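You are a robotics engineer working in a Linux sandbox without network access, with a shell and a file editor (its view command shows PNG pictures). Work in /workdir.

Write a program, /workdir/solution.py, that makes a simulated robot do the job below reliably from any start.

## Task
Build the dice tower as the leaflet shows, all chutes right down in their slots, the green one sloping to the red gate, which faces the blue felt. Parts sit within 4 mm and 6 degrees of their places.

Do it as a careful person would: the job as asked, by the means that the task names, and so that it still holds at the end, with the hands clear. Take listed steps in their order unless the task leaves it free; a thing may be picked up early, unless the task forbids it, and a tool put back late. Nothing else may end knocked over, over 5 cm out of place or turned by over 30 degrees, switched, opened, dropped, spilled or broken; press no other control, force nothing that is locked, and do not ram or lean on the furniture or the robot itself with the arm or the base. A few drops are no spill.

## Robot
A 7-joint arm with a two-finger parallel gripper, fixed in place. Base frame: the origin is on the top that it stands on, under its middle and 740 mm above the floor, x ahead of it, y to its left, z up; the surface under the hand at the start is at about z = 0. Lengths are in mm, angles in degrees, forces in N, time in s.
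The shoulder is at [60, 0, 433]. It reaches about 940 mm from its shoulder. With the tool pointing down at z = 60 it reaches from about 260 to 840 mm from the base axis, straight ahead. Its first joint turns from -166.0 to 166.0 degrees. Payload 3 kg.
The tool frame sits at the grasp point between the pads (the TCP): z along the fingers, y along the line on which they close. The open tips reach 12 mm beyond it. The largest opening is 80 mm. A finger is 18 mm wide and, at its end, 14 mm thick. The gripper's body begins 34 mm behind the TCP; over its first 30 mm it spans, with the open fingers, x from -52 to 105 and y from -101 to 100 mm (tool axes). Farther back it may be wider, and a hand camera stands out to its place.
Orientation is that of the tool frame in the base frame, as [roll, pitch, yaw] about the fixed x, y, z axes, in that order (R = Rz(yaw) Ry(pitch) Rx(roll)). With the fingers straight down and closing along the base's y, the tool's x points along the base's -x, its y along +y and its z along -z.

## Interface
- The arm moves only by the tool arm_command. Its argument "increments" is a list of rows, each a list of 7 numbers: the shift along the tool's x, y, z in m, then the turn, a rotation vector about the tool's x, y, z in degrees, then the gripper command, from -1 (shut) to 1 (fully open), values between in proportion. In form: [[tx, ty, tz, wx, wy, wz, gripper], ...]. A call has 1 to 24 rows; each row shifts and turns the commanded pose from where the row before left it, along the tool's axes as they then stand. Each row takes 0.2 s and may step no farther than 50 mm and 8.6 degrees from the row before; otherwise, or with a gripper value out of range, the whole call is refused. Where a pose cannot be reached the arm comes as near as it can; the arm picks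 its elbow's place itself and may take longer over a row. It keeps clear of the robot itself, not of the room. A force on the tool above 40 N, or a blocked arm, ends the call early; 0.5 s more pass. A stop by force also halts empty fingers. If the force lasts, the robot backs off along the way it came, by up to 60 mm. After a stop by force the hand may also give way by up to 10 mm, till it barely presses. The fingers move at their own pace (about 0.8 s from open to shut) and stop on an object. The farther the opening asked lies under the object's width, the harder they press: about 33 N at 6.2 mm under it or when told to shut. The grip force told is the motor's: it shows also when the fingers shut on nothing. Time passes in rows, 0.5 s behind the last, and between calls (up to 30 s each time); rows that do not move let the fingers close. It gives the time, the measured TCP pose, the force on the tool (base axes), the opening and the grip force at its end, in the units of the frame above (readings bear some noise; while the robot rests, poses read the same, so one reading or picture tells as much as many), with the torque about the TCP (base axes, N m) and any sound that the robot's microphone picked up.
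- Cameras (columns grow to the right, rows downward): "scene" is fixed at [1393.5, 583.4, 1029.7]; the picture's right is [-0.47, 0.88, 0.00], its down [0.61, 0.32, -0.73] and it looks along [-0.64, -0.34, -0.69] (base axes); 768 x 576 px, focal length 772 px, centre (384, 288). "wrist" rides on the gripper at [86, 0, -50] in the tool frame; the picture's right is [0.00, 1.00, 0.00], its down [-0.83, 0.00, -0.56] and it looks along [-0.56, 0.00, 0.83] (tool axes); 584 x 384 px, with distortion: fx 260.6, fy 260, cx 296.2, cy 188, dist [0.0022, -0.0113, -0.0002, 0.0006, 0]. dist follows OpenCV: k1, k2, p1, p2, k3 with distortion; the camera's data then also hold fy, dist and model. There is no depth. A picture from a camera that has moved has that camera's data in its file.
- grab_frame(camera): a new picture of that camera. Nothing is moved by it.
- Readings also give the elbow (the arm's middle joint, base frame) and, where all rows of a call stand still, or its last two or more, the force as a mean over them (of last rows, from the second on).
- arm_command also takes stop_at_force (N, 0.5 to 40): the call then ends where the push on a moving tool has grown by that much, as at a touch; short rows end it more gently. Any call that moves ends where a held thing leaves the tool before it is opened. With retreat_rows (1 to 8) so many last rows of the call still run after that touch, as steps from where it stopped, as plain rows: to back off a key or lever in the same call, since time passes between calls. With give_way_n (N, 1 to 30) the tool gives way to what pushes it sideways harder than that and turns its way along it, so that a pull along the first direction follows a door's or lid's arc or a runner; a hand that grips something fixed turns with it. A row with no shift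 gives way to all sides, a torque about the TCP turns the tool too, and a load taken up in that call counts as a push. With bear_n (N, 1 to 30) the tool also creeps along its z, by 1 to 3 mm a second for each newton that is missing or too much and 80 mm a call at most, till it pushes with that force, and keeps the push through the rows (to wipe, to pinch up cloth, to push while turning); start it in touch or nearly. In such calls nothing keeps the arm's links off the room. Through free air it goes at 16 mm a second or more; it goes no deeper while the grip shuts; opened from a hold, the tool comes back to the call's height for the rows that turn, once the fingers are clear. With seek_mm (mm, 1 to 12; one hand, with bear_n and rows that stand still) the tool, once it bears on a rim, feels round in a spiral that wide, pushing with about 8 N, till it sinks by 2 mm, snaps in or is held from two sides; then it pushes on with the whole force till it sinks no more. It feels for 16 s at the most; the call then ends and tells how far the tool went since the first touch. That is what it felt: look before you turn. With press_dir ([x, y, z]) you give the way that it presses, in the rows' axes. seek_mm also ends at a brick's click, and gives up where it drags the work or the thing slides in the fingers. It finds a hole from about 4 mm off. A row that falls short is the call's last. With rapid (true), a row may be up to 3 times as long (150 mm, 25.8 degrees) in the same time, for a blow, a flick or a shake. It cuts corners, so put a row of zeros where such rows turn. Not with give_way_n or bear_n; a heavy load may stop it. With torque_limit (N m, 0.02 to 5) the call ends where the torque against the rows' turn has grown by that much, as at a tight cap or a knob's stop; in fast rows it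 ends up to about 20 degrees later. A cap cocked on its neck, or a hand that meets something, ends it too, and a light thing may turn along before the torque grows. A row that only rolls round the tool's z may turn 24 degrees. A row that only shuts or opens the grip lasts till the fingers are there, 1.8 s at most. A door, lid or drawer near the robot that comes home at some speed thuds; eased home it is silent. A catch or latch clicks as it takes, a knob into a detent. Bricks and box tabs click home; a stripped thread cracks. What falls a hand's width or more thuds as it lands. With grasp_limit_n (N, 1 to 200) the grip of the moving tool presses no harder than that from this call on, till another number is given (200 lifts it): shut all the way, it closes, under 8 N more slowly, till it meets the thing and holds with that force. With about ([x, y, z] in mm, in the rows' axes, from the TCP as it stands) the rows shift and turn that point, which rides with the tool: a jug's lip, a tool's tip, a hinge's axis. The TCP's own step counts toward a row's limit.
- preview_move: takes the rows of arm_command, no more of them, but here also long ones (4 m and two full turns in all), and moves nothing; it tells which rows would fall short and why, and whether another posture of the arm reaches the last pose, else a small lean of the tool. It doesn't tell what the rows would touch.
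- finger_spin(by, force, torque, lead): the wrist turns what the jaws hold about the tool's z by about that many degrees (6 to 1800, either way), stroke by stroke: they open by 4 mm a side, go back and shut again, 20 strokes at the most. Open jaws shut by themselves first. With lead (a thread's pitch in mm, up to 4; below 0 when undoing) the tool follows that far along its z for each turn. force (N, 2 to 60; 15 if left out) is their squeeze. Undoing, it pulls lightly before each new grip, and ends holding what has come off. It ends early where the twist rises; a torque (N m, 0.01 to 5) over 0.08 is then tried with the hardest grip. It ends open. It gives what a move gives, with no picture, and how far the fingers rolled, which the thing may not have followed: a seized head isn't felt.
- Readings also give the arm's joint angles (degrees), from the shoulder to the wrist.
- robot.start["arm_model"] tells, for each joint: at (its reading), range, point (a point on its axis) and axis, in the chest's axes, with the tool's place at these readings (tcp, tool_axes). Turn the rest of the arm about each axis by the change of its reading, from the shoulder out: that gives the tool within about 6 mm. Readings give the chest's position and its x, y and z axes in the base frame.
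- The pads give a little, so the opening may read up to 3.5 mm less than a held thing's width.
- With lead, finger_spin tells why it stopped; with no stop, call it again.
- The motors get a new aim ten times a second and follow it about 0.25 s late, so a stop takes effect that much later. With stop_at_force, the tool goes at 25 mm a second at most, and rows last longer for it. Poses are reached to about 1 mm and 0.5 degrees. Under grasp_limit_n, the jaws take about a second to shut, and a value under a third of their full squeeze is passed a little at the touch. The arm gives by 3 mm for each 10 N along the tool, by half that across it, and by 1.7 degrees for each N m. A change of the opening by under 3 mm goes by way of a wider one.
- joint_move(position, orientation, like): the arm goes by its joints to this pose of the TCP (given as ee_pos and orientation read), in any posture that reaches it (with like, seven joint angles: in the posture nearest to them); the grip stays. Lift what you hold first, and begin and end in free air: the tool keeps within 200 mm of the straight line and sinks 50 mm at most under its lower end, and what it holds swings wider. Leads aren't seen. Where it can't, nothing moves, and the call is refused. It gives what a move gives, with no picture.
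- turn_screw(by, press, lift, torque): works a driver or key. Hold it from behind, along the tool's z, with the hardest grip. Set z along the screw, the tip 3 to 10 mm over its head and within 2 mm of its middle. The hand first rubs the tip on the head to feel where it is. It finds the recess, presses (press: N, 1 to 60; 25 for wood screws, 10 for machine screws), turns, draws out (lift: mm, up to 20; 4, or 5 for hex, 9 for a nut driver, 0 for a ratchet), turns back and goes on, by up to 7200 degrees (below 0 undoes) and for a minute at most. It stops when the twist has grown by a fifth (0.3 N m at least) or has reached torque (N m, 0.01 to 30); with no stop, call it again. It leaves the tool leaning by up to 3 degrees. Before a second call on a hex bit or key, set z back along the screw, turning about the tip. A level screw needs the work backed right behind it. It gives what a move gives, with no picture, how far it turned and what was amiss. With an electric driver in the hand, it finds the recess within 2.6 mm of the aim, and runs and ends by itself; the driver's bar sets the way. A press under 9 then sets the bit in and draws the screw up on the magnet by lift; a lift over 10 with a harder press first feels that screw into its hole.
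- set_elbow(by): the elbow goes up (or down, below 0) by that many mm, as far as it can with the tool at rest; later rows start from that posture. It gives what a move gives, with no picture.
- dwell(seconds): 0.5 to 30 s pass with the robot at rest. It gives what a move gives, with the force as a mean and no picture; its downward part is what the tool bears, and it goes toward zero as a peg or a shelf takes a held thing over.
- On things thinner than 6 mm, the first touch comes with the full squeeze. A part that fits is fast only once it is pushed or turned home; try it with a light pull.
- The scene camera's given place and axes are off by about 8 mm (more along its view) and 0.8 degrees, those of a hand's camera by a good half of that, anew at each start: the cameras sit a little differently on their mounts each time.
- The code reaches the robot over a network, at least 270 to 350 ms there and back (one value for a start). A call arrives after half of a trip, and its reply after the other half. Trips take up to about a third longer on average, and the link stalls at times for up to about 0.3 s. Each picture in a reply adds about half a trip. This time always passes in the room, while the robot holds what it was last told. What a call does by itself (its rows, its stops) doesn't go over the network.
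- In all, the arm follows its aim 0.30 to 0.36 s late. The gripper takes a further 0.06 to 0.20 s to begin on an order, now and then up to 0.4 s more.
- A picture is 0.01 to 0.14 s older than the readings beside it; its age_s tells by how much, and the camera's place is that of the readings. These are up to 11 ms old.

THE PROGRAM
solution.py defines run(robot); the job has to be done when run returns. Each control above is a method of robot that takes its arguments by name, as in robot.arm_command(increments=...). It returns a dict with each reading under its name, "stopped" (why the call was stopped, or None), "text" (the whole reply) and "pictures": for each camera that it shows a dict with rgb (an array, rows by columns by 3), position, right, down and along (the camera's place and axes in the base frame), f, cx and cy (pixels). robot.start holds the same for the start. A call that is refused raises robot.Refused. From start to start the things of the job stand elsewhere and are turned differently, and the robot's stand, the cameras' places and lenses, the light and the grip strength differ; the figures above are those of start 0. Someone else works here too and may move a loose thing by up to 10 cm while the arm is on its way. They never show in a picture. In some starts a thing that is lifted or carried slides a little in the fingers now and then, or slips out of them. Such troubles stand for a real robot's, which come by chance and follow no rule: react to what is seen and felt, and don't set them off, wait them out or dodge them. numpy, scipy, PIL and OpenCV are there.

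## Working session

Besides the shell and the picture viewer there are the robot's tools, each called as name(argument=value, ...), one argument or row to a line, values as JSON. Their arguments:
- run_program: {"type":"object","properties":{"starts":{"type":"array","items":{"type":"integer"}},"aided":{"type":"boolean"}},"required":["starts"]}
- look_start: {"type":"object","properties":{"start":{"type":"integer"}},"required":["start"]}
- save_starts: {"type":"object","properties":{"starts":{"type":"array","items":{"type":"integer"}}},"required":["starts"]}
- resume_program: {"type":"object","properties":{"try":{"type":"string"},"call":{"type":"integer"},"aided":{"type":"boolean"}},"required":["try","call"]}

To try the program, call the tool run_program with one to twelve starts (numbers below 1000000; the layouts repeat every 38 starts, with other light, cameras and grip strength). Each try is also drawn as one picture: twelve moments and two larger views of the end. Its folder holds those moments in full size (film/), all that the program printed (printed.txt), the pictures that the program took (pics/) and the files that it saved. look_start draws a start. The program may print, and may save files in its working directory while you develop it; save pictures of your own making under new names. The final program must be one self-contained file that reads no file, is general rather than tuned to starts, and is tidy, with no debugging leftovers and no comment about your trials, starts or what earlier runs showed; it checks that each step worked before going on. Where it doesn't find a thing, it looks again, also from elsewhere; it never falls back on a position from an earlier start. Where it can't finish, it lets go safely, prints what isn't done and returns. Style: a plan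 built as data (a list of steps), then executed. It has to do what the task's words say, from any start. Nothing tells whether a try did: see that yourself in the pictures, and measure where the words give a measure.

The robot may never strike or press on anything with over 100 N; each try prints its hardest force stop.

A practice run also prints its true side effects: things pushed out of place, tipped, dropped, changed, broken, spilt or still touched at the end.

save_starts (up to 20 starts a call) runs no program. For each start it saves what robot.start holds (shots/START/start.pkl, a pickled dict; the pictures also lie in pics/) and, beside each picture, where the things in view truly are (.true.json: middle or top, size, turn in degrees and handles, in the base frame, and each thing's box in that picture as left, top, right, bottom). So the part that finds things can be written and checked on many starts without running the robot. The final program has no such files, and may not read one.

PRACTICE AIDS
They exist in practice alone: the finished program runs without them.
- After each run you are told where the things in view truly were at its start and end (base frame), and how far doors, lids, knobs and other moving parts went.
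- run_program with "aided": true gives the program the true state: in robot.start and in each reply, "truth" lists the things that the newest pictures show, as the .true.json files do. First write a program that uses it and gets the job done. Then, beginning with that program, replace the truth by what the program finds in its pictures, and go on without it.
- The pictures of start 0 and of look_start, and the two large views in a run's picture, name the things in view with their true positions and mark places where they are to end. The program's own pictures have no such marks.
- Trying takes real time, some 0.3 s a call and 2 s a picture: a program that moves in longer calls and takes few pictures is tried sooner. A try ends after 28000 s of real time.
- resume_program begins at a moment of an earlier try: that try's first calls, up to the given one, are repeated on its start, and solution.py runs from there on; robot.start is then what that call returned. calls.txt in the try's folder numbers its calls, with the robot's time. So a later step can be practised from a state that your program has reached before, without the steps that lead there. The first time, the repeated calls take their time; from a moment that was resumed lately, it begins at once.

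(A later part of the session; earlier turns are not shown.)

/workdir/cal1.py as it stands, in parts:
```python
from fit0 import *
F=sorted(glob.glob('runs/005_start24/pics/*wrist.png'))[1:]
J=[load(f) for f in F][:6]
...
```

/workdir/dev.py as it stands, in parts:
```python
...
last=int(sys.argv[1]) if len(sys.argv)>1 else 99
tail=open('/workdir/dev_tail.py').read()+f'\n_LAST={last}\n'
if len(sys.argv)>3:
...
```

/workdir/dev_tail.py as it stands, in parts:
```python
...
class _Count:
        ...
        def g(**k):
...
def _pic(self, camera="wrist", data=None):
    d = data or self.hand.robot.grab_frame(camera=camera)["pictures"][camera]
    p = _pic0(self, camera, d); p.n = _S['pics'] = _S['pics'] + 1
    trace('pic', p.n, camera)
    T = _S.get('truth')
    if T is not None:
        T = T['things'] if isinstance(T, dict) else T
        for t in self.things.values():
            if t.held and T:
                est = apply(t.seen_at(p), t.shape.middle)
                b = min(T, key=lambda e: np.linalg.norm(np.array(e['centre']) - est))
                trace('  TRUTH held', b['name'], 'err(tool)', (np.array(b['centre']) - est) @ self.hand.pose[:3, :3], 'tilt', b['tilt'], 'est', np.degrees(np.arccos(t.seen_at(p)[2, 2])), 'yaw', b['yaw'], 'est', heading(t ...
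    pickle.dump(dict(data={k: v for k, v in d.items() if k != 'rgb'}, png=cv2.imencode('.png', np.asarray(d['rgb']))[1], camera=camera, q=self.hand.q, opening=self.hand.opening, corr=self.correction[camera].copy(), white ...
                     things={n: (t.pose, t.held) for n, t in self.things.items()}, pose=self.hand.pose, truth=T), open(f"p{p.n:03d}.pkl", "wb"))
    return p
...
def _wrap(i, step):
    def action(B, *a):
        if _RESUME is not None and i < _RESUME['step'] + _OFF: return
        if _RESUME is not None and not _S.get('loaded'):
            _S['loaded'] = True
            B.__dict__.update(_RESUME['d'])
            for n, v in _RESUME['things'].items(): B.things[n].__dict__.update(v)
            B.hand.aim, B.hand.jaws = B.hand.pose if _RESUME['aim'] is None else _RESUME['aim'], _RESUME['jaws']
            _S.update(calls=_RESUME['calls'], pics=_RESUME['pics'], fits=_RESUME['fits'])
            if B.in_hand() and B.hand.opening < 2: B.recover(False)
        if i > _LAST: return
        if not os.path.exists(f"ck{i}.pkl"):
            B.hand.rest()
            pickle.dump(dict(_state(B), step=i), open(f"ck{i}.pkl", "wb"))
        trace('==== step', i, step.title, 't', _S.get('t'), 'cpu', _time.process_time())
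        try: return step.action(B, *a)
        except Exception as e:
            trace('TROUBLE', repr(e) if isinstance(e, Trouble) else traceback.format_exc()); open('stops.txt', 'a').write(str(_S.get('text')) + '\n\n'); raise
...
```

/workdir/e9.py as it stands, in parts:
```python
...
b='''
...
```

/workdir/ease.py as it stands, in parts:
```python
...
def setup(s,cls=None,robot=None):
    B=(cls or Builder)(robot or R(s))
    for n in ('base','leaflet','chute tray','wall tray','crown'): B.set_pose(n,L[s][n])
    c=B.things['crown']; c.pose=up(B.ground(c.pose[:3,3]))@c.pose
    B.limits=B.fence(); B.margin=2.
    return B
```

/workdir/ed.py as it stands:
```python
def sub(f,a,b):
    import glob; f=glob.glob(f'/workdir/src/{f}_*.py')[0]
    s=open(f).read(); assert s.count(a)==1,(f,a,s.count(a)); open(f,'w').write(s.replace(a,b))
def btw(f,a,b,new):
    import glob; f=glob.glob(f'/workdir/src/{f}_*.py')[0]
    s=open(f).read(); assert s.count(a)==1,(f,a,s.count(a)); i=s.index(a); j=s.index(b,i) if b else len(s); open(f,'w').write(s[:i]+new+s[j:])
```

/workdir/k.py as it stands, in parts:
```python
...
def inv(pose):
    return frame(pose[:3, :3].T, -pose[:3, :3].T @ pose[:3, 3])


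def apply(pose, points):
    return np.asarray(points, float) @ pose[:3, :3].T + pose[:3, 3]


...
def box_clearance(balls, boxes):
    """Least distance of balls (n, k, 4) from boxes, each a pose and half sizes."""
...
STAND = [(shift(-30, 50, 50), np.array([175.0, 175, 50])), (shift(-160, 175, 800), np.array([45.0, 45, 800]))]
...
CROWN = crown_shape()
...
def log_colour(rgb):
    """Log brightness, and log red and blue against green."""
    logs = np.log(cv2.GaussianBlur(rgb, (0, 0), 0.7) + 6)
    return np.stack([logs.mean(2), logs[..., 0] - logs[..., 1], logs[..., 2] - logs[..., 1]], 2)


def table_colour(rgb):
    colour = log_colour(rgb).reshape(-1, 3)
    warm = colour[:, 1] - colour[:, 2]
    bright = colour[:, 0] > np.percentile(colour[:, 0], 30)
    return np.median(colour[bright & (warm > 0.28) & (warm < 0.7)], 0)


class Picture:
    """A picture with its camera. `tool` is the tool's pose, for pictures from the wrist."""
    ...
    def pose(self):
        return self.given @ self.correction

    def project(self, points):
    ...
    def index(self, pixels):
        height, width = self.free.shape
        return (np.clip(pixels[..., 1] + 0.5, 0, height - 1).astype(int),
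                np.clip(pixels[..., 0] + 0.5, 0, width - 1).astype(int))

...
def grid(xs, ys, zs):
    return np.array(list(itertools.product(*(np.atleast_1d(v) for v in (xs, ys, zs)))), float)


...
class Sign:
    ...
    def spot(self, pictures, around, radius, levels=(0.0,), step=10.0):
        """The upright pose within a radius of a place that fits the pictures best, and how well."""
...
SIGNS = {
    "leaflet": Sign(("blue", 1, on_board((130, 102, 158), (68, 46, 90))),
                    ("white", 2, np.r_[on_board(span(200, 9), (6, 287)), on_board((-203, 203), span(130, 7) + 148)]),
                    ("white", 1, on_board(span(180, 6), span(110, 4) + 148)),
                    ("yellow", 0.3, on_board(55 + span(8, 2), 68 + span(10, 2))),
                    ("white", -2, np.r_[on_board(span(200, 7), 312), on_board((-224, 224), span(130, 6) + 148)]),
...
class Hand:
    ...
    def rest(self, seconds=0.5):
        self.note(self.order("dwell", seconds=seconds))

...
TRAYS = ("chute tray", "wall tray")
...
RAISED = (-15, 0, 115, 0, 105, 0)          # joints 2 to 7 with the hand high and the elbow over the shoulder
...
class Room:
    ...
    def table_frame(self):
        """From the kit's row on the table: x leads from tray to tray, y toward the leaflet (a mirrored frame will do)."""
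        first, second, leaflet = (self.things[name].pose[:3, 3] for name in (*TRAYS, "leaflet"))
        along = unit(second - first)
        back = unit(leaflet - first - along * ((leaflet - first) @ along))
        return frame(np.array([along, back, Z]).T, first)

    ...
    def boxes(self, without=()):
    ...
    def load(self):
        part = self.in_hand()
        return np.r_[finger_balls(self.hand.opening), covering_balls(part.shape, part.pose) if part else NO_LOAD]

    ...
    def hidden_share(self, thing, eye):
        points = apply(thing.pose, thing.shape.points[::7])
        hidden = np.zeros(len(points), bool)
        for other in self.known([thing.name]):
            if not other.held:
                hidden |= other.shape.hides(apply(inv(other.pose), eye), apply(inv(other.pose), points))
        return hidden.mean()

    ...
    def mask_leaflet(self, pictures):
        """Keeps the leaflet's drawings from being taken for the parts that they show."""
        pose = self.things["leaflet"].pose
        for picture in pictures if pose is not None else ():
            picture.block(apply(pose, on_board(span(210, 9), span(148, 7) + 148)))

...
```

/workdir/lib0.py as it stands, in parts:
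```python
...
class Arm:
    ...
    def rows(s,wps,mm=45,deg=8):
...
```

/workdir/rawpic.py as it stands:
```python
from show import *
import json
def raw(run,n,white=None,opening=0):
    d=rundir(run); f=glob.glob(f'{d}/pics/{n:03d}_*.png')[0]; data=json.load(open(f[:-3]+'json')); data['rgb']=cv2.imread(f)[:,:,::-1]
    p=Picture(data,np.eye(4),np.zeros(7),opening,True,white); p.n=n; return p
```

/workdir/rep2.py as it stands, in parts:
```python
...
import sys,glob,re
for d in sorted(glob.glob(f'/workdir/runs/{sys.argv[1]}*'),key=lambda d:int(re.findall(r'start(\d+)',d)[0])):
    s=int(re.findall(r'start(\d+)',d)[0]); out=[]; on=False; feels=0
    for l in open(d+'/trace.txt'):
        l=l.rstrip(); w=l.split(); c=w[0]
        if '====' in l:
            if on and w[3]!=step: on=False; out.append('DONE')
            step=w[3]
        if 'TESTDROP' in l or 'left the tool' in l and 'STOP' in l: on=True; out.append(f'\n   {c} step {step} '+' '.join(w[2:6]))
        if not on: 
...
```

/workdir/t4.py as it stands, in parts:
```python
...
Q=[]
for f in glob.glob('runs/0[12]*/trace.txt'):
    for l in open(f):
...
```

```bash
cd /workdir && cat ease.py | head -30; cat > t_white.py <<'EOF'
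from rawpic import *
from ease import setup,L
import re
class D:
    class Refused(Exception): pass
    start=pickle.load(open('shots/0/start.pkl','rb'))
def geo(B,p):
    table=B.table_frame(); length=apply(inv(table),B.things[TRAYS[1]].pose[:3,3])[0]
    pts=apply(table,grid(np.arange(-100,length+100,12),np.arange(-130,170,12),0))
    pts=pts[box_clearance(np.pad(pts,((0,0),(0,1)))[:,None],B.boxes()+STAND)>15]
    at=p.index(p.project(pts)); c=log_colour(p.rgb)[at][p.free[at]>0]
    return np.median(c,0),len(c),np.percentile(c[:,1]-c[:,2],[10,90])
seen=set(); rows=[]
for d in sorted(glob.glob('runs/0[12]*')):
    s=int(re.findall(r'start(\d+)',d)[0])
    sc=sorted(glob.glob(d+'/pics/*scene.png')); wr=sorted(glob.glob(d+'/pics/*wrist.png'))
    if s in seen or len(sc)<2 or len(wr)<8 or int(d[5:8])<15 or int(sc[1].split('/')[-1][:3])>12: continue
    seen.add(s); B=setup(s%38,Builder,D()); out=''
    for f,on in ((sc[1],False),(wr[1],True)):
        data=json.load(open(f[:-3]+'json')); data['rgb']=cv2.imread(f)[:,:,::-1]
        p=Picture(data,np.eye(4),np.r_[180,RAISED],80,on); g,n,pc=geo(B,p)
        out+=f'  warm {g[1]-g[2]:.2f} ({pc[0]:.2f}-{pc[1]:.2f}) light {g[0]:.2f} diff {(p.white-g).round(2)}'; rows.append((on,*(p.white-g)))
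    print(s,out)
r=np.array(rows); print(np.median(r[r[:,0]==0],0),np.median(r[r[:,0]==1],0))
EOF
python3 t_white.py
```

```text
from k import *
import pickle,sys,time
np.set_printoptions(precision=0,suppress=True,linewidth=220)
L=pickle.load(open('layouts.pkl','rb'))
L[25]['leaflet']=shift(500,15)@rz(180)
class R:
    def __init__(s,n): s.start=pickle.load(open(f'shots/{n}/start.pkl','rb'))
def setup(s,cls=None,robot=None):
    B=(cls or Builder)(robot or R(s))
    for n in ('base','leaflet','chute tray','wall tray','crown'): B.set_pose(n,L[s][n])
    c=B.things['crown']; c.pose=up(B.ground(c.pose[:3,3]))@c.pose
    B.limits=B.fence(); B.margin=2.
    return B
40   warm 0.39 (0.35-0.43) light 4.82 diff [-0.  0. -0.]  warm 0.42 (0.38-0.47) light 4.78 diff [-0.  0.  0.]
42   warm 0.46 (0.43-0.50) light 4.73 diff [-0.  0. -0.]  warm 0.50 (0.47-0.53) light 4.63 diff [ 0.  0. -0.]
43   warm 0.42 (0.39-0.45) light 4.86 diff [-0. -0. -0.]  warm 0.37 (0.33-0.41) light 4.61 diff [ 0.  0. -0.]
44   warm 0.39 (0.35-0.42) light 4.74 diff [-0.  0. -0.]  warm 0.40 (0.36-0.44) light 4.69 diff [ 0.  0. -0.]
45   warm 0.37 (0.34-0.42) light 4.76 diff [-0.  0. -0.]  warm 0.45 (0.41-0.49) light 4.73 diff [-0.  0. -0.]
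46   warm 0.40 (0.36-0.43) light 4.75 diff [-0.  0. -0.]  warm 0.37 (0.32-0.42) light 4.60 diff [ 0.  0. -0.]
47   warm 0.42 (0.39-0.45) light 4.59 diff [-0.  0. -0.]  warm 0.36 (0.31-0.39) light 4.63 diff [ 0.  0. -0.]
48   warm 0.52 (0.48-0.58) light 4.75 diff [ 0. -0.  0.]  warm 0.45 (0.41-0.49) light 4.73 diff [-0.  0. -0.]
49   warm 0.37 (0.33-0.41) light 4.72 diff [-0.  0. -0.]  warm 0.45 (0.39-0.48) light 4.67 diff [-0.  0. -0.]
50   warm 0.44 (0.41-0.47) light 4.85 diff [-0.  0. -0.]  warm 0.31 (0.26-0.36) light 4.79 diff [ 0.  0. -0.]
51   warm 0.45 (0.42-0.48) light 4.70 diff [-0.  0. -0.]  warm 0.38 (0.34-0.43) light 4.56 diff [ 0.  0. -0.]
52   warm 0.41 (0.37-0.43) light 4.88 diff [-0.  0. -0.]  warm 0.36 (0.32-0.40) light 4.82 diff [ 0.  0. -0.]
53   warm 0.47 (0.42-0.50) light 4.81 diff [-0.  0. -0.]  warm 0.41 (0.36-0.45) light 4.59 diff [ 0.  0. -0.]
54   warm 0.38 (0.35-0.42) light 4.94 diff [-0.  0. -0.]  warm 0.37 (0.34-0.40) light 4.89 diff [-0.  0. -0.]
55   warm 0.43 (0.40-0.48) light 4.94 diff [-0.  0. -0.]  warm 0.44 (0.40-0.47) light 4.85 diff [-0.  0. -0.]
56   warm 0.48 (0.45-0.50) light 4.96 diff [-0.  0. -0.]  warm 0.40 (0.36-0.43) light 4.67 diff [ 0.  0. -0.]
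57   warm 0.39 (0.33-0.49) light 4.62 diff [ 0. -0. -0.]  warm 0.26 (0.22-0.30) light 4.63 diff [ 0.  0. -0.]
58   warm 0.44 (0.41-0.47) light 4.87 diff [-0.  0. -0.]  warm 0.50 (0.46-0.53) light 4.76 diff [ 0.  0. -0.]
59   warm 0.25 (0.22-0.28) light 4.81 diff [-0.  0. -0.]  warm 0.25 (0.21-0.29) light 4.96 diff [ 0.  0. -0.]
60   warm 0.46 (0.42-0.49) light 4.77 diff [-0.  0. -0.]  warm 0.58 (0.55-0.62) light 4.73 diff [ 0.  0. -0.]
61   warm 0.36 (0.32-0.40) light 4.85 diff [-0.  0. -0.]  warm 0.43 (0.38-0.48) light 4.76 diff [-0.  0. -0.]
62   warm 0.35 (0.31-0.38) light 4.82 diff [-0.  0. -0.]  warm 0.30 (0.25-0.34) light 4.57 diff [ 0.  0. -0.]
63   warm 0.17 (0.13-0.21) light 4.85 diff [-0.  0. -0.]  warm 0.32 (0.27-0.36) light 4.70 diff [ 0.  0. -0.]
64   warm 0.47 (0.43-0.51) light 4.85 diff [ 0. -0. -0.]  warm 0.39 (0.35-0.41) light 4.71 diff [ 0.  0. -0.]
65   warm 0.34 (0.30-0.38) light 4.99 diff [-0.  0. -0.]  warm 0.31 (0.27-0.35) light 4.84 diff [ 0.  0. -0.]
66   warm 0.46 (0.42-0.52) light 4.71 diff [ 0. -0.  0.]  warm 0.45 (0.42-0.49) light 4.75 diff [-0.  0. -0.]
67   warm 0.44 (0.40-0.49) light 4.83 diff [ 0. -0. -0.]  warm 0.40 (0.36-0.44) light 4.60 diff [ 0.  0. -0.]
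68   warm 0.38 (0.35-0.41) light 4.75 diff [-0.  0. -0.]  warm 0.37 (0.33-0.42) light 4.74 diff [-0.  0. -0.]
69   warm 0.55 (0.52-0.58) light 4.70 diff [-0. -0.  0.]  warm 0.54 (0.51-0.58) light 4.67 diff [ 0.  0. -0.]
70   warm 0.50 (0.46-0.53) light 4.71 diff [-0.  0. -0.]  warm 0.42 (0.37-0.46) light 4.53 diff [ 0.  0. -0.]
71   warm 0.50 (0.46-0.54) light 4.72 diff [-0.  0. -0.]  warm 0.41 (0.38-0.44) light 4.64 diff [-0.  0. -0.]
72   warm 0.44 (0.41-0.47) light 4.98 diff [-0.  0. -0.]  warm 0.44 (0.40-0.48) light 4.90 diff [ 0.  0. -0.]
73   warm 0.40 (0.35-0.44) light 4.91 diff [-0.  0. -0.]  warm 0.41 (0.37-0.46) light 4.84 diff [-0.  0.  0.]
74   warm 0.40 (0.36-0.54) light 4.78 diff [ 0. -0. -0.]  warm 0.43 (0.40-0.47) light 4.69 diff [-0.  0. -0.]
75   warm 0.37 (0.29-0.41) light 4.72 diff [-0.  0. -0.]  warm 0.38 (0.34-0.42) light 4.62 diff [ 0.  0. -0.]
76   warm 0.47 (0.40-0.50) light 4.97 diff [-0.  0. -0.]  warm 0.56 (0.53-0.61) light 4.75 diff [ 0.  0. -0.]
77   warm 0.50 (0.46-0.54) light 4.76 diff [-0.  0. -0.]  warm 0.44 (0.41-0.47) light 4.89 diff [-0.  0. -0.]
78   warm 0.46 (0.43-0.51) light 4.71 diff [-0.  0. -0.]  warm 0.51 (0.47-0.55) light 4.69 diff [-0. -0.  0.]
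79   warm 0.46 (0.41-0.49) light 4.74 diff [-0.  0. -0.]  warm 0.42 (0.38-0.45) light 4.59 diff [ 0.  0. -0.]
24   warm 0.40 (0.36-0.44) light 4.80 diff [-0.  0. -0.]  warm 0.41 (0.37-0.45) light 4.72 diff [ 0.  0. -0.]
81   warm 0.42 (0.39-0.45) light 5.02 diff [-0.  0. -0.]  warm 0.32 (0.28-0.36) light 4.87 diff [ 0.  0. -0.]
82   warm 0.32 (0.28-0.34) light 4.80 diff [-0.  0. -0.]  warm 0.23 (0.19-0.27) light 4.65 diff [ 0.  0. -0.]
83   warm 0.38 (0.34-0.42) light 4.82 diff [-0.  0. -0.]  warm 0.53 (0.48-0.56) light 4.79 diff [-0.  0.  0.]
84   warm 0.41 (0.37-0.43) light 4.77 diff [-0.  0. -0.]  warm 0.39 (0.35-0.43) light 4.67 diff [ 0.  0. -0.]
85   warm 0.42 (0.39-0.45) light 4.76 diff [-0.  0. -0.]  warm 0.37 (0.32-0.41) light 4.66 diff [ 0.  0. -0.]
86   warm 0.45 (0.41-0.49) light 4.69 diff [-0. -0. -0.]  warm 0.42 (0.39-0.46) light 4.72 diff [-0.  0. -0.]
100   warm 0.35 (0.31-0.38) light 4.99 diff [ 0. -0. -0.]  warm 0.36 (0.30-0.39) light 4.96 diff [ 0.  0. -0.]
101   warm 0.43 (0.38-0.46) light 4.72 diff [-0.  0. -0.]  warm 0.46 (0.42-0.50) light 4.77 diff [-0.  0. -0.]
102   warm 0.41 (0.37-0.46) light 4.79 diff [-0.  0. -0.]  warm 0.37 (0.33-0.40) light 4.83 diff [-0.  0. -0.]
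103   warm 0.54 (0.52-0.57) light 4.85 diff [-0.  0. -0.]  warm 0.40 (0.34-0.47) light 4.65 diff [ 0.  0. -0.]
104   warm 0.45 (0.41-0.48) light 4.95 diff [-0.  0. -0.]  warm 0.45 (0.41-0.49) light 5.04 diff [-0.  0. -0.]
105   warm 0.47 (0.44-0.52) light 4.81 diff [ 0. -0. -0.]  warm 0.30 (0.26-0.33) light 4.64 diff [ 0.  0. -0.]
106   warm 0.42 (0.39-0.45) light 4.54 diff [-0.  0. -0.]  warm 0.32 (0.28-0.36) light 4.67 diff [ 0.  0. -0.]
107   warm 0.47 (0.43-0.80) light 4.94 diff [ 0. -0.  0.]  warm 0.43 (0.37-0.50) light 4.93 diff [-0.  0. -0.]
108   warm 0.32 (0.29-0.36) light 5.02 diff [ 0.  0. -0.]  warm 0.46 (0.43-0.50) light 4.76 diff [ 0.  0. -0.]
109   warm 0.32 (0.28-0.37) light 4.77 diff [-0.  0. -0.]  warm 0.33 (0.30-0.37) light 4.78 diff [-0.  0. -0.]
110   warm 0.43 (0.41-0.46) light 4.77 diff [-0. -0. -0.]  warm 0.45 (0.40-0.50) light 4.37 diff [ 0.  0. -0.]
111   warm 0.46 (0.42-0.50) light 4.74 diff [-0.  0. -0.]  warm 0.43 (0.39-0.47) light 4.74 diff [-0.  0. -0.]
200   warm 0.39 (0.35-0.50) light 4.72 diff [ 0. -0. -0.]  warm 0.32 (0.28-0.36) light 4.65 diff [-0.  0. -0.]
201   warm 0.32 (0.28-0.35) light 5.03 diff [-0.  0. -0.]  warm 0.13 (0.07-0.17) light 4.90 diff [-0.  0. -0.]
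202   warm 0.49 (0.46-0.52) light 4.73 diff [-0.  0. -0.]  warm 0.33 (0.29-0.37) light 4.71 diff [ 0.  0. -0.]
203   warm 0.39 (0.35-0.42) light 5.00 diff [-0.  0. -0.]  warm 0.35 (0.31-0.38) light 4.97 diff [ 0.  0. -0.]
204   warm 0.42 (0.39-0.45) light 4.74 diff [-0. -0. -0.]  warm 0.35 (0.29-0.43) light 4.62 diff [ 0.  0. -0.]
205   warm 0.45 (0.41-0.49) light 4.77 diff [-0.  0. -0.]  warm 0.39 (0.34-0.42) light 4.56 diff [ 0.  0. -0.]
206   warm 0.43 (0.40-0.48) light 4.58 diff [-0.  0. -0.]  warm 0.45 (0.42-0.51) light 4.60 diff [-0.  0. -0.]
207   warm 0.39 (0.34-0.43) light 4.76 diff [-0.  0. -0.]  warm 0.38 (0.34-0.42) light 4.81 diff [ 0.  0. -0.]
208   warm 0.47 (0.42-0.50) light 4.90 diff [-0.  0. -0.]  warm 0.44 (0.40-0.49) light 4.54 diff [ 0. -0. -0.]
209   warm 0.46 (0.41-0.49) light 4.87 diff [-0.  0. -0.]  warm 0.42 (0.39-0.48) light 4.92 diff [ 0.  0. -0.]
210   warm 0.39 (0.36-0.41) light 4.70 diff [-0. -0. -0.]  warm 0.34 (0.31-0.38) light 4.52 diff [ 0.  0. -0.]
211   warm 0.43 (0.40-0.46) light 4.78 diff [-0.  0. -0.]  warm 0.39 (0.33-0.45) light 4.77 diff [-0.  0. -0.]
[ 0. -0.  0. -0.] [ 1.  0.  0. -0.]
```

```bash
cd /workdir && cat > t_white2.py <<'EOF'
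exec(open('t_white.py').read().split('seen=set()')[0])
np.set_printoptions(precision=2,suppress=True)
def new(rgb):
    h,w=rgb.shape[:2]
    colour = log_colour(rgb)[h//8:-h//8:3,w//8:-w//8:3].reshape(-1, 3)
    colour = colour[colour[:, 0] > np.percentile(colour[:, 0], 30)]
    warm = colour[:, 1] - colour[:, 2]
    levels=np.arange(0,.8,.02)
    votes=(np.abs(warm[:,None]-levels)<.06).mean(0)*(levels+.1)**2*(levels>np.percentile(warm,5)+.2)
    return np.median(colour[np.abs(warm-levels[votes.argmax()])<.1],0)
seen=set(); items=[]
for d in sorted(glob.glob('runs/0[12]*')):
    s=int(re.findall(r'start(\d+)',d)[0])
    sc=sorted(glob.glob(d+'/pics/*scene.png')); wr=sorted(glob.glob(d+'/pics/*wrist.png'))
    if s in seen or len(sc)<2 or len(wr)<8 or int(d[5:8])<15 or int(sc[1].split('/')[-1][:3])>12: continue
    seen.add(s); items+=[(s,sc[0],sc[1],False),(s,wr[1],wr[1],True)]
items+=[(s,f'shots/{s}/pics/000_scene.png',f'shots/{s}/pics/000_scene.png',False) for s in range(38)]
rows=[]
for s,f0,f,on in items:
    B=setup(s%38,Builder,D())
    data=json.load(open(f[:-3]+'json')); data['rgb']=cv2.imread(f)[:,:,::-1]
    p=Picture(data,np.eye(4),np.r_[180,RAISED],80,on); g,n,pc=geo(B,p)
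    rgb=cv2.imread(f0)[:,:,::-1].astype(np.float32); a=table_colour(rgb)-g; b=new(rgb)-g; rows.append((on,*a,*b))
    if max(abs(a[1]-a[2]),abs(b[1]-b[2]))>.05: print(s,on,'warm %.2f'%(g[1]-g[2]),a,b)
r=np.array(rows)
for on in (0,1): print(np.median(r[r[:,0]==on],0),np.abs(r[r[:,0]==on]).max(0))
EOF
python3 t_white2.py
```

```text
57 True warm 0.26 [ 0.04  0.02 -0.04] [ 0.03  0.01 -0.01]
59 False warm 0.25 [-0.06  0.01 -0.04] [-0.04 -0.    0.  ]
59 True warm 0.25 [ 0.    0.01 -0.04] [ 0.01  0.   -0.01]
63 False warm 0.17 [-0.18  0.11 -0.05] [-0.07  0.01 -0.  ]
82 True warm 0.23 [ 0.02  0.02 -0.04] [ 0.03  0.   -0.01]
201 True warm 0.13 [-0.21  0.13 -0.08] [-0.01  0.   -0.  ]
8 False warm 0.12 [-0.23  0.12 -0.09] [-0.01  0.   -0.  ]
[ 0.   -0.05  0.   -0.01 -0.03  0.   -0.  ] [0.   0.23 0.12 0.09 0.2  0.01 0.02]
[ 1.    0.02  0.   -0.01  0.02  0.   -0.01] [1.   0.21 0.13 0.08 0.1  0.01 0.02]
```

```bash
cd /workdir && python3 - <<'EOF'
from ed import *
btw('e','def table_colour','class Picture','''def table_colour(rgb):
    """The log colour of the table: the commonest one in mid-picture that is clearly warmer than the greys."""
    rows, columns = rgb.shape[0] // 8, rgb.shape[1] // 8
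    colour = log_colour(rgb)[rows:-rows:3, columns:-columns:3].reshape(-1, 3)
    colour = colour[colour[:, 0] > np.percentile(colour[:, 0], 30)]
    warm, levels = colour[:, 1] - colour[:, 2], np.arange(0, 0.8, 0.02)
    votes = (np.abs(warm[:, None] - levels) < 0.06).mean(0) * (levels + 0.1) ** 2 * (levels > np.percentile(warm, 5) + 0.2)
    return np.median(colour[np.abs(warm - levels[votes.argmax()]) < 0.1], 0)


''')
EOF
python3 dev.py && cat > t_crown.py <<'EOF'
from rawpic import *
from ease import setup,L
import re
np.set_printoptions(precision=2,suppress=True)
class D:
    class Refused(Exception): pass
    start=pickle.load(open('shots/0/start.pkl','rb'))
seen=set()
for d in sorted(glob.glob('runs/0[12]*'))[::-1]:
    s=int(re.findall(r'start(\d+)',d)[0])
    sc=sorted(glob.glob(d+'/pics/*scene.png')); wr=sorted(glob.glob(d+'/pics/*wrist.png'))
    if s in seen or len(sc)<2 or len(wr)<10 or int(d[5:8])<15 or int(sc[1].split('/')[-1][:3])>12: continue
    seen.add(s); B=setup(s%38,Builder,D()); c=B.things['crown']; true=c.pose; w=None; out=''
    if len(sys.argv)>1 and true[2,3]>1: continue
    for f in wr[1:10]:
        data=json.load(open(f[:-3]+'json')); data['rgb']=cv2.imread(f)[:,:,::-1]
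        p=Picture(data,np.eye(4),np.r_[180,RAISED],80,True,w); w=p.white
        if p.pose[2,3]<280: continue
        c.pose=true; P=apply(true,CROWN.points); vis=p.free[p.index(p.project(P))].mean()*(1-B.hidden_share(c,p.pose[:3,3]))
        if vis<.9: continue
        B.mask_leaflet([p]); pose,q=SIGNS['crown'].spot([p],true[:3,3],300,(8.4,0),7.)
        out+=f' {q:.2f}'+('' if np.linalg.norm((pose-true)[:2,3])<20 else '(X)')+f'@{np.linalg.norm((p.pose-true)[:3,3]):.0f}'
    print(s,s%38,'TABLE' if true[2,3]<1 else '',out,flush=True)
EOF
timeout 560 python3 t_crown.py
```

```text
211 21   0.98@415
210 20   0.93@508 0.94@655 1.00@370
209 19  
208 18   0.93@622 1.00@375
207 17   0.97@427
206 16 TABLE  1.00@462 0.94@671 0.95@392 0.80@712
205 15  
204 14   0.95@400
203 13   0.99@409
202 12   0.93@413
201 11 TABLE  0.97@522 0.90@728 0.98@418
200 10   0.99@388
111 35  
110 34   0.97@406
109 33   0.97@407
108 32   0.94@438
107 31   0.98@405
106 30   0.94@411
105 29   0.88@726 0.94@427
104 28 TABLE  1.00@466 0.98@650 0.89@565
103 27   0.98@418
102 26   0.93@440
101 25   0.98@423
100 24  
86 10   0.89@539 0.99@383
85 9   0.98@391
84 8   0.96@406
83 7   0.99@401Traceback (most recent call last):
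  File "/workdir/t_crown.py", line 22, in <module>
    out+=f' {q:.2f}'+('' if np.linalg.norm((pose-true)[:2,3])<20 else '(X)')+f'@{np.linalg.norm((p.pose-true)[:3,3]):.0f}'
                                            ~~~~^~~~~
TypeError: unsupported operand type(s) for -: 'NoneType' and 'float'
```

```bash
cd /workdir && sed -i "s/('' if np.linalg.norm/('' if pose is not None and np.linalg.norm/" t_crown.py && timeout 560 python3 t_crown.py | tail -n +29
```

```text
82 6   0.99@396 0.00(X)@649
81 5   0.97@394
72 34   0.99@407
70 32   0.94@443
69 31   0.98@414
58 20   0.88@661 1.00@369
51 13   0.95@411
24 24  
79 3   0.88@727 0.94@411
78 2 TABLE  0.97@476 0.99@666
77 1   0.97@406
76 0  
75 37   0.93@423
74 36   0.85@581 0.93@424
73 35  
71 33   0.96@420
68 30   0.99@406
67 29   0.86@718 0.95@427
66 28 TABLE  1.00@457 0.99@644
65 27   0.98@420
64 26   0.92@423
63 25   0.96@418
62 24  
55 17   0.95@428
61 23   0.96@400
60 22   0.95@416
59 21   0.95@420
57 19  
56 18   0.93@638 0.99@381
54 16 TABLE  0.96@663 0.85(X)@676
53 15  
52 14   0.98@399
50 12   0.95@411
49 11 TABLE  0.98@519 1.00@413 0.84@666
48 10   0.86(X)@549 0.99@386
47 9   0.98@390
46 8   0.95@407
45 7   0.98@402
44 6   0.99@397 0.00(X)@650
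43 5   0.96@391
42 4  
40 2 TABLE  1.00@452 0.97@659
```

```bash
cd /workdir && python3 - <<'EOF'
s=open('dev_tail.py').read()
s=s.replace('''            B.hand.rest()
            pickle.dump''','''            pickle.dump''')
open('dev_tail.py','w').write(s)
s=open('rep2.py').read()
s=s.replace("l=l.rstrip(); w=l.split(); c=w[0]","l=l.rstrip(); w=l.split()\n        if len(w)<2: continue\n        c=w[0]").replace("'left the tool' in l and 'STOP' in l:","'left the tool' in l and 'STOP' in l or 'slipped out' in l:")
open('rep2.py','w').write(s)
EOF
python3 rep2.py 027 | tail -22; python3 dev.py
```

```text
   [296] step 9 TESTDROP red wall [788.34 s0.97 s0.97 I0.78 [702.05 199.62 16.24] [ 0.01 0.99 -0.16] - - G66.00/0.06 c64.80 LYING s0.99 I0.82 [303.68 128.46 2.81] [-0. 1. -0.] G66.00/0.24 touch c64.70 TOWER DONE 
   [396] step 10 arm_command stopped in row [396]!the arm was stopped (stopped in row 1: the held th s0.88 s0.82 I0.74 [717.11 322.89 112.21] [-0. -0. -1.] - - - [414]!there is no grip on the blue wall as it lies') s0.92 I0.90 [717.14 322.74 95.5 ] [0. 0. 1.] G5/0.45 G5/0.45 c4.50 DONE 
   [485] step 11 TESTDROP crown [594.98 243.32 s0.98 s0.82 I0.12 [848.36 139.74 68.45] [ 0.19 0.37 -0.91] s0.80 s0.73 I0.12 [898.04 150.93 15.67] [ 0.11 -0.11 0.99] s0.80 s0.76 I0.11 [ 583.89 -190.08 82.59] [-0.73 -0.44 -0.52] s0.97 s0.84 I0.14 [848.05 138.36 62.6 ] [-0.33 -0.11 0.94] s0.74 s0.76 I0.32 [821.75 367.45 32.1 ] [-0.18 0.05 -0.98] [563]!cannot find the crown') s0.98 s0.82 I0.12 [846.51 135.99 67.57] [ 0.14 0.47 -0.87] s0.80 s0.74 I0.12 [910.1 163.48 15.47] [-0.11 0.03 0.99] s0.79 s0.76 I0.07 [ 613.34 -148.3 84.1 ] [ 0.53 -0.78 -0.33] s0.98 s0.83 I0.14 [848.28 138.67 62.21] [-0.33 -0.11 0.94] s0.73 s0.70 I0.45 [219.6 219.17 30.88] [-0.04 -0.49 0.87] [642]!cannot find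 the crown') [644]![644] TROUBLE Traceback (most recent call last): 
   => RuntimeError: dev time limit
109 (L33) 
   [143] step 6 TESTDROP green chute [491.6 s1.00 s1.00 I0.82 [604.25 9.54 2.58] [-0. 1. -0.] G74.00/0.18 touch c73.00 RACK G5/0.35 c4.50 DONE 
   [375] step 11 TESTDROP crown [697.52 393.55 s0.81 s0.71 I0.24 [878.4 66.79 85.39] [-0.64 -0.53 0.55] s0.72 s0.70 I0.09 [797.2 28.07 27.06] [ 0.16 0.33 -0.93] s0.79 s0.71 I0.12 [ 670.29 -140.4 32.46] [ 0.16 -0.68 -0.71] s0.81 s0.72 I0.75 [731.91 407.09 33.61] [0.1 0.18 0.98] - G11/0.46 c11.30 UP G11/0.59 c11.10 
   => The dice tower is built.
110 (L34) 
   [54] step 3 TESTDROP first side wall s0.94 s0.91 I0.80 [658.33 342.4 35.92] [0.37 0.87 0.33] - G56.00/0.42 c55.30 RACK G5/0.53 c4.90 DONE 
   [277] step 8 TESTDROP second yellow chute s0.96 s0.91 I0.73 [641.59 271.4 1.73] [-0.01 -1. 0.03] G74.00/-0.28 c72.90 RACK G5/0.53 c4.50 DONE 
   => The dice tower is built.
111 (L35) 
   [53] step 3 TESTDROP first side wall s0.74 s0.82 I0.82 [385.99 89.81 105.34] [ 0. -0.43 0.9 ] G56.00/0.54 c55.40 TOWER DONE 
   other [322] TROUBLE Trouble('the crown has moved') 
   other [333] TROUBLE Trouble('the crown does not stand ready') 
   other [343] TROUBLE OutOfReach('there is no grip on the crown as it lies') 
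   other [353] TROUBLE OutOfReach('there is no grip on the crown as it lies') 
   other [363] TROUBLE OutOfReach('there is no grip on the crown as it lies') 
   other [373] TROUBLE OutOfReach('there is no grip on the crown as it lies') 
   other [383] TROUBLE OutOfReach('there is no grip on the crown as it lies') 
   => Not done: put on the crown.
```

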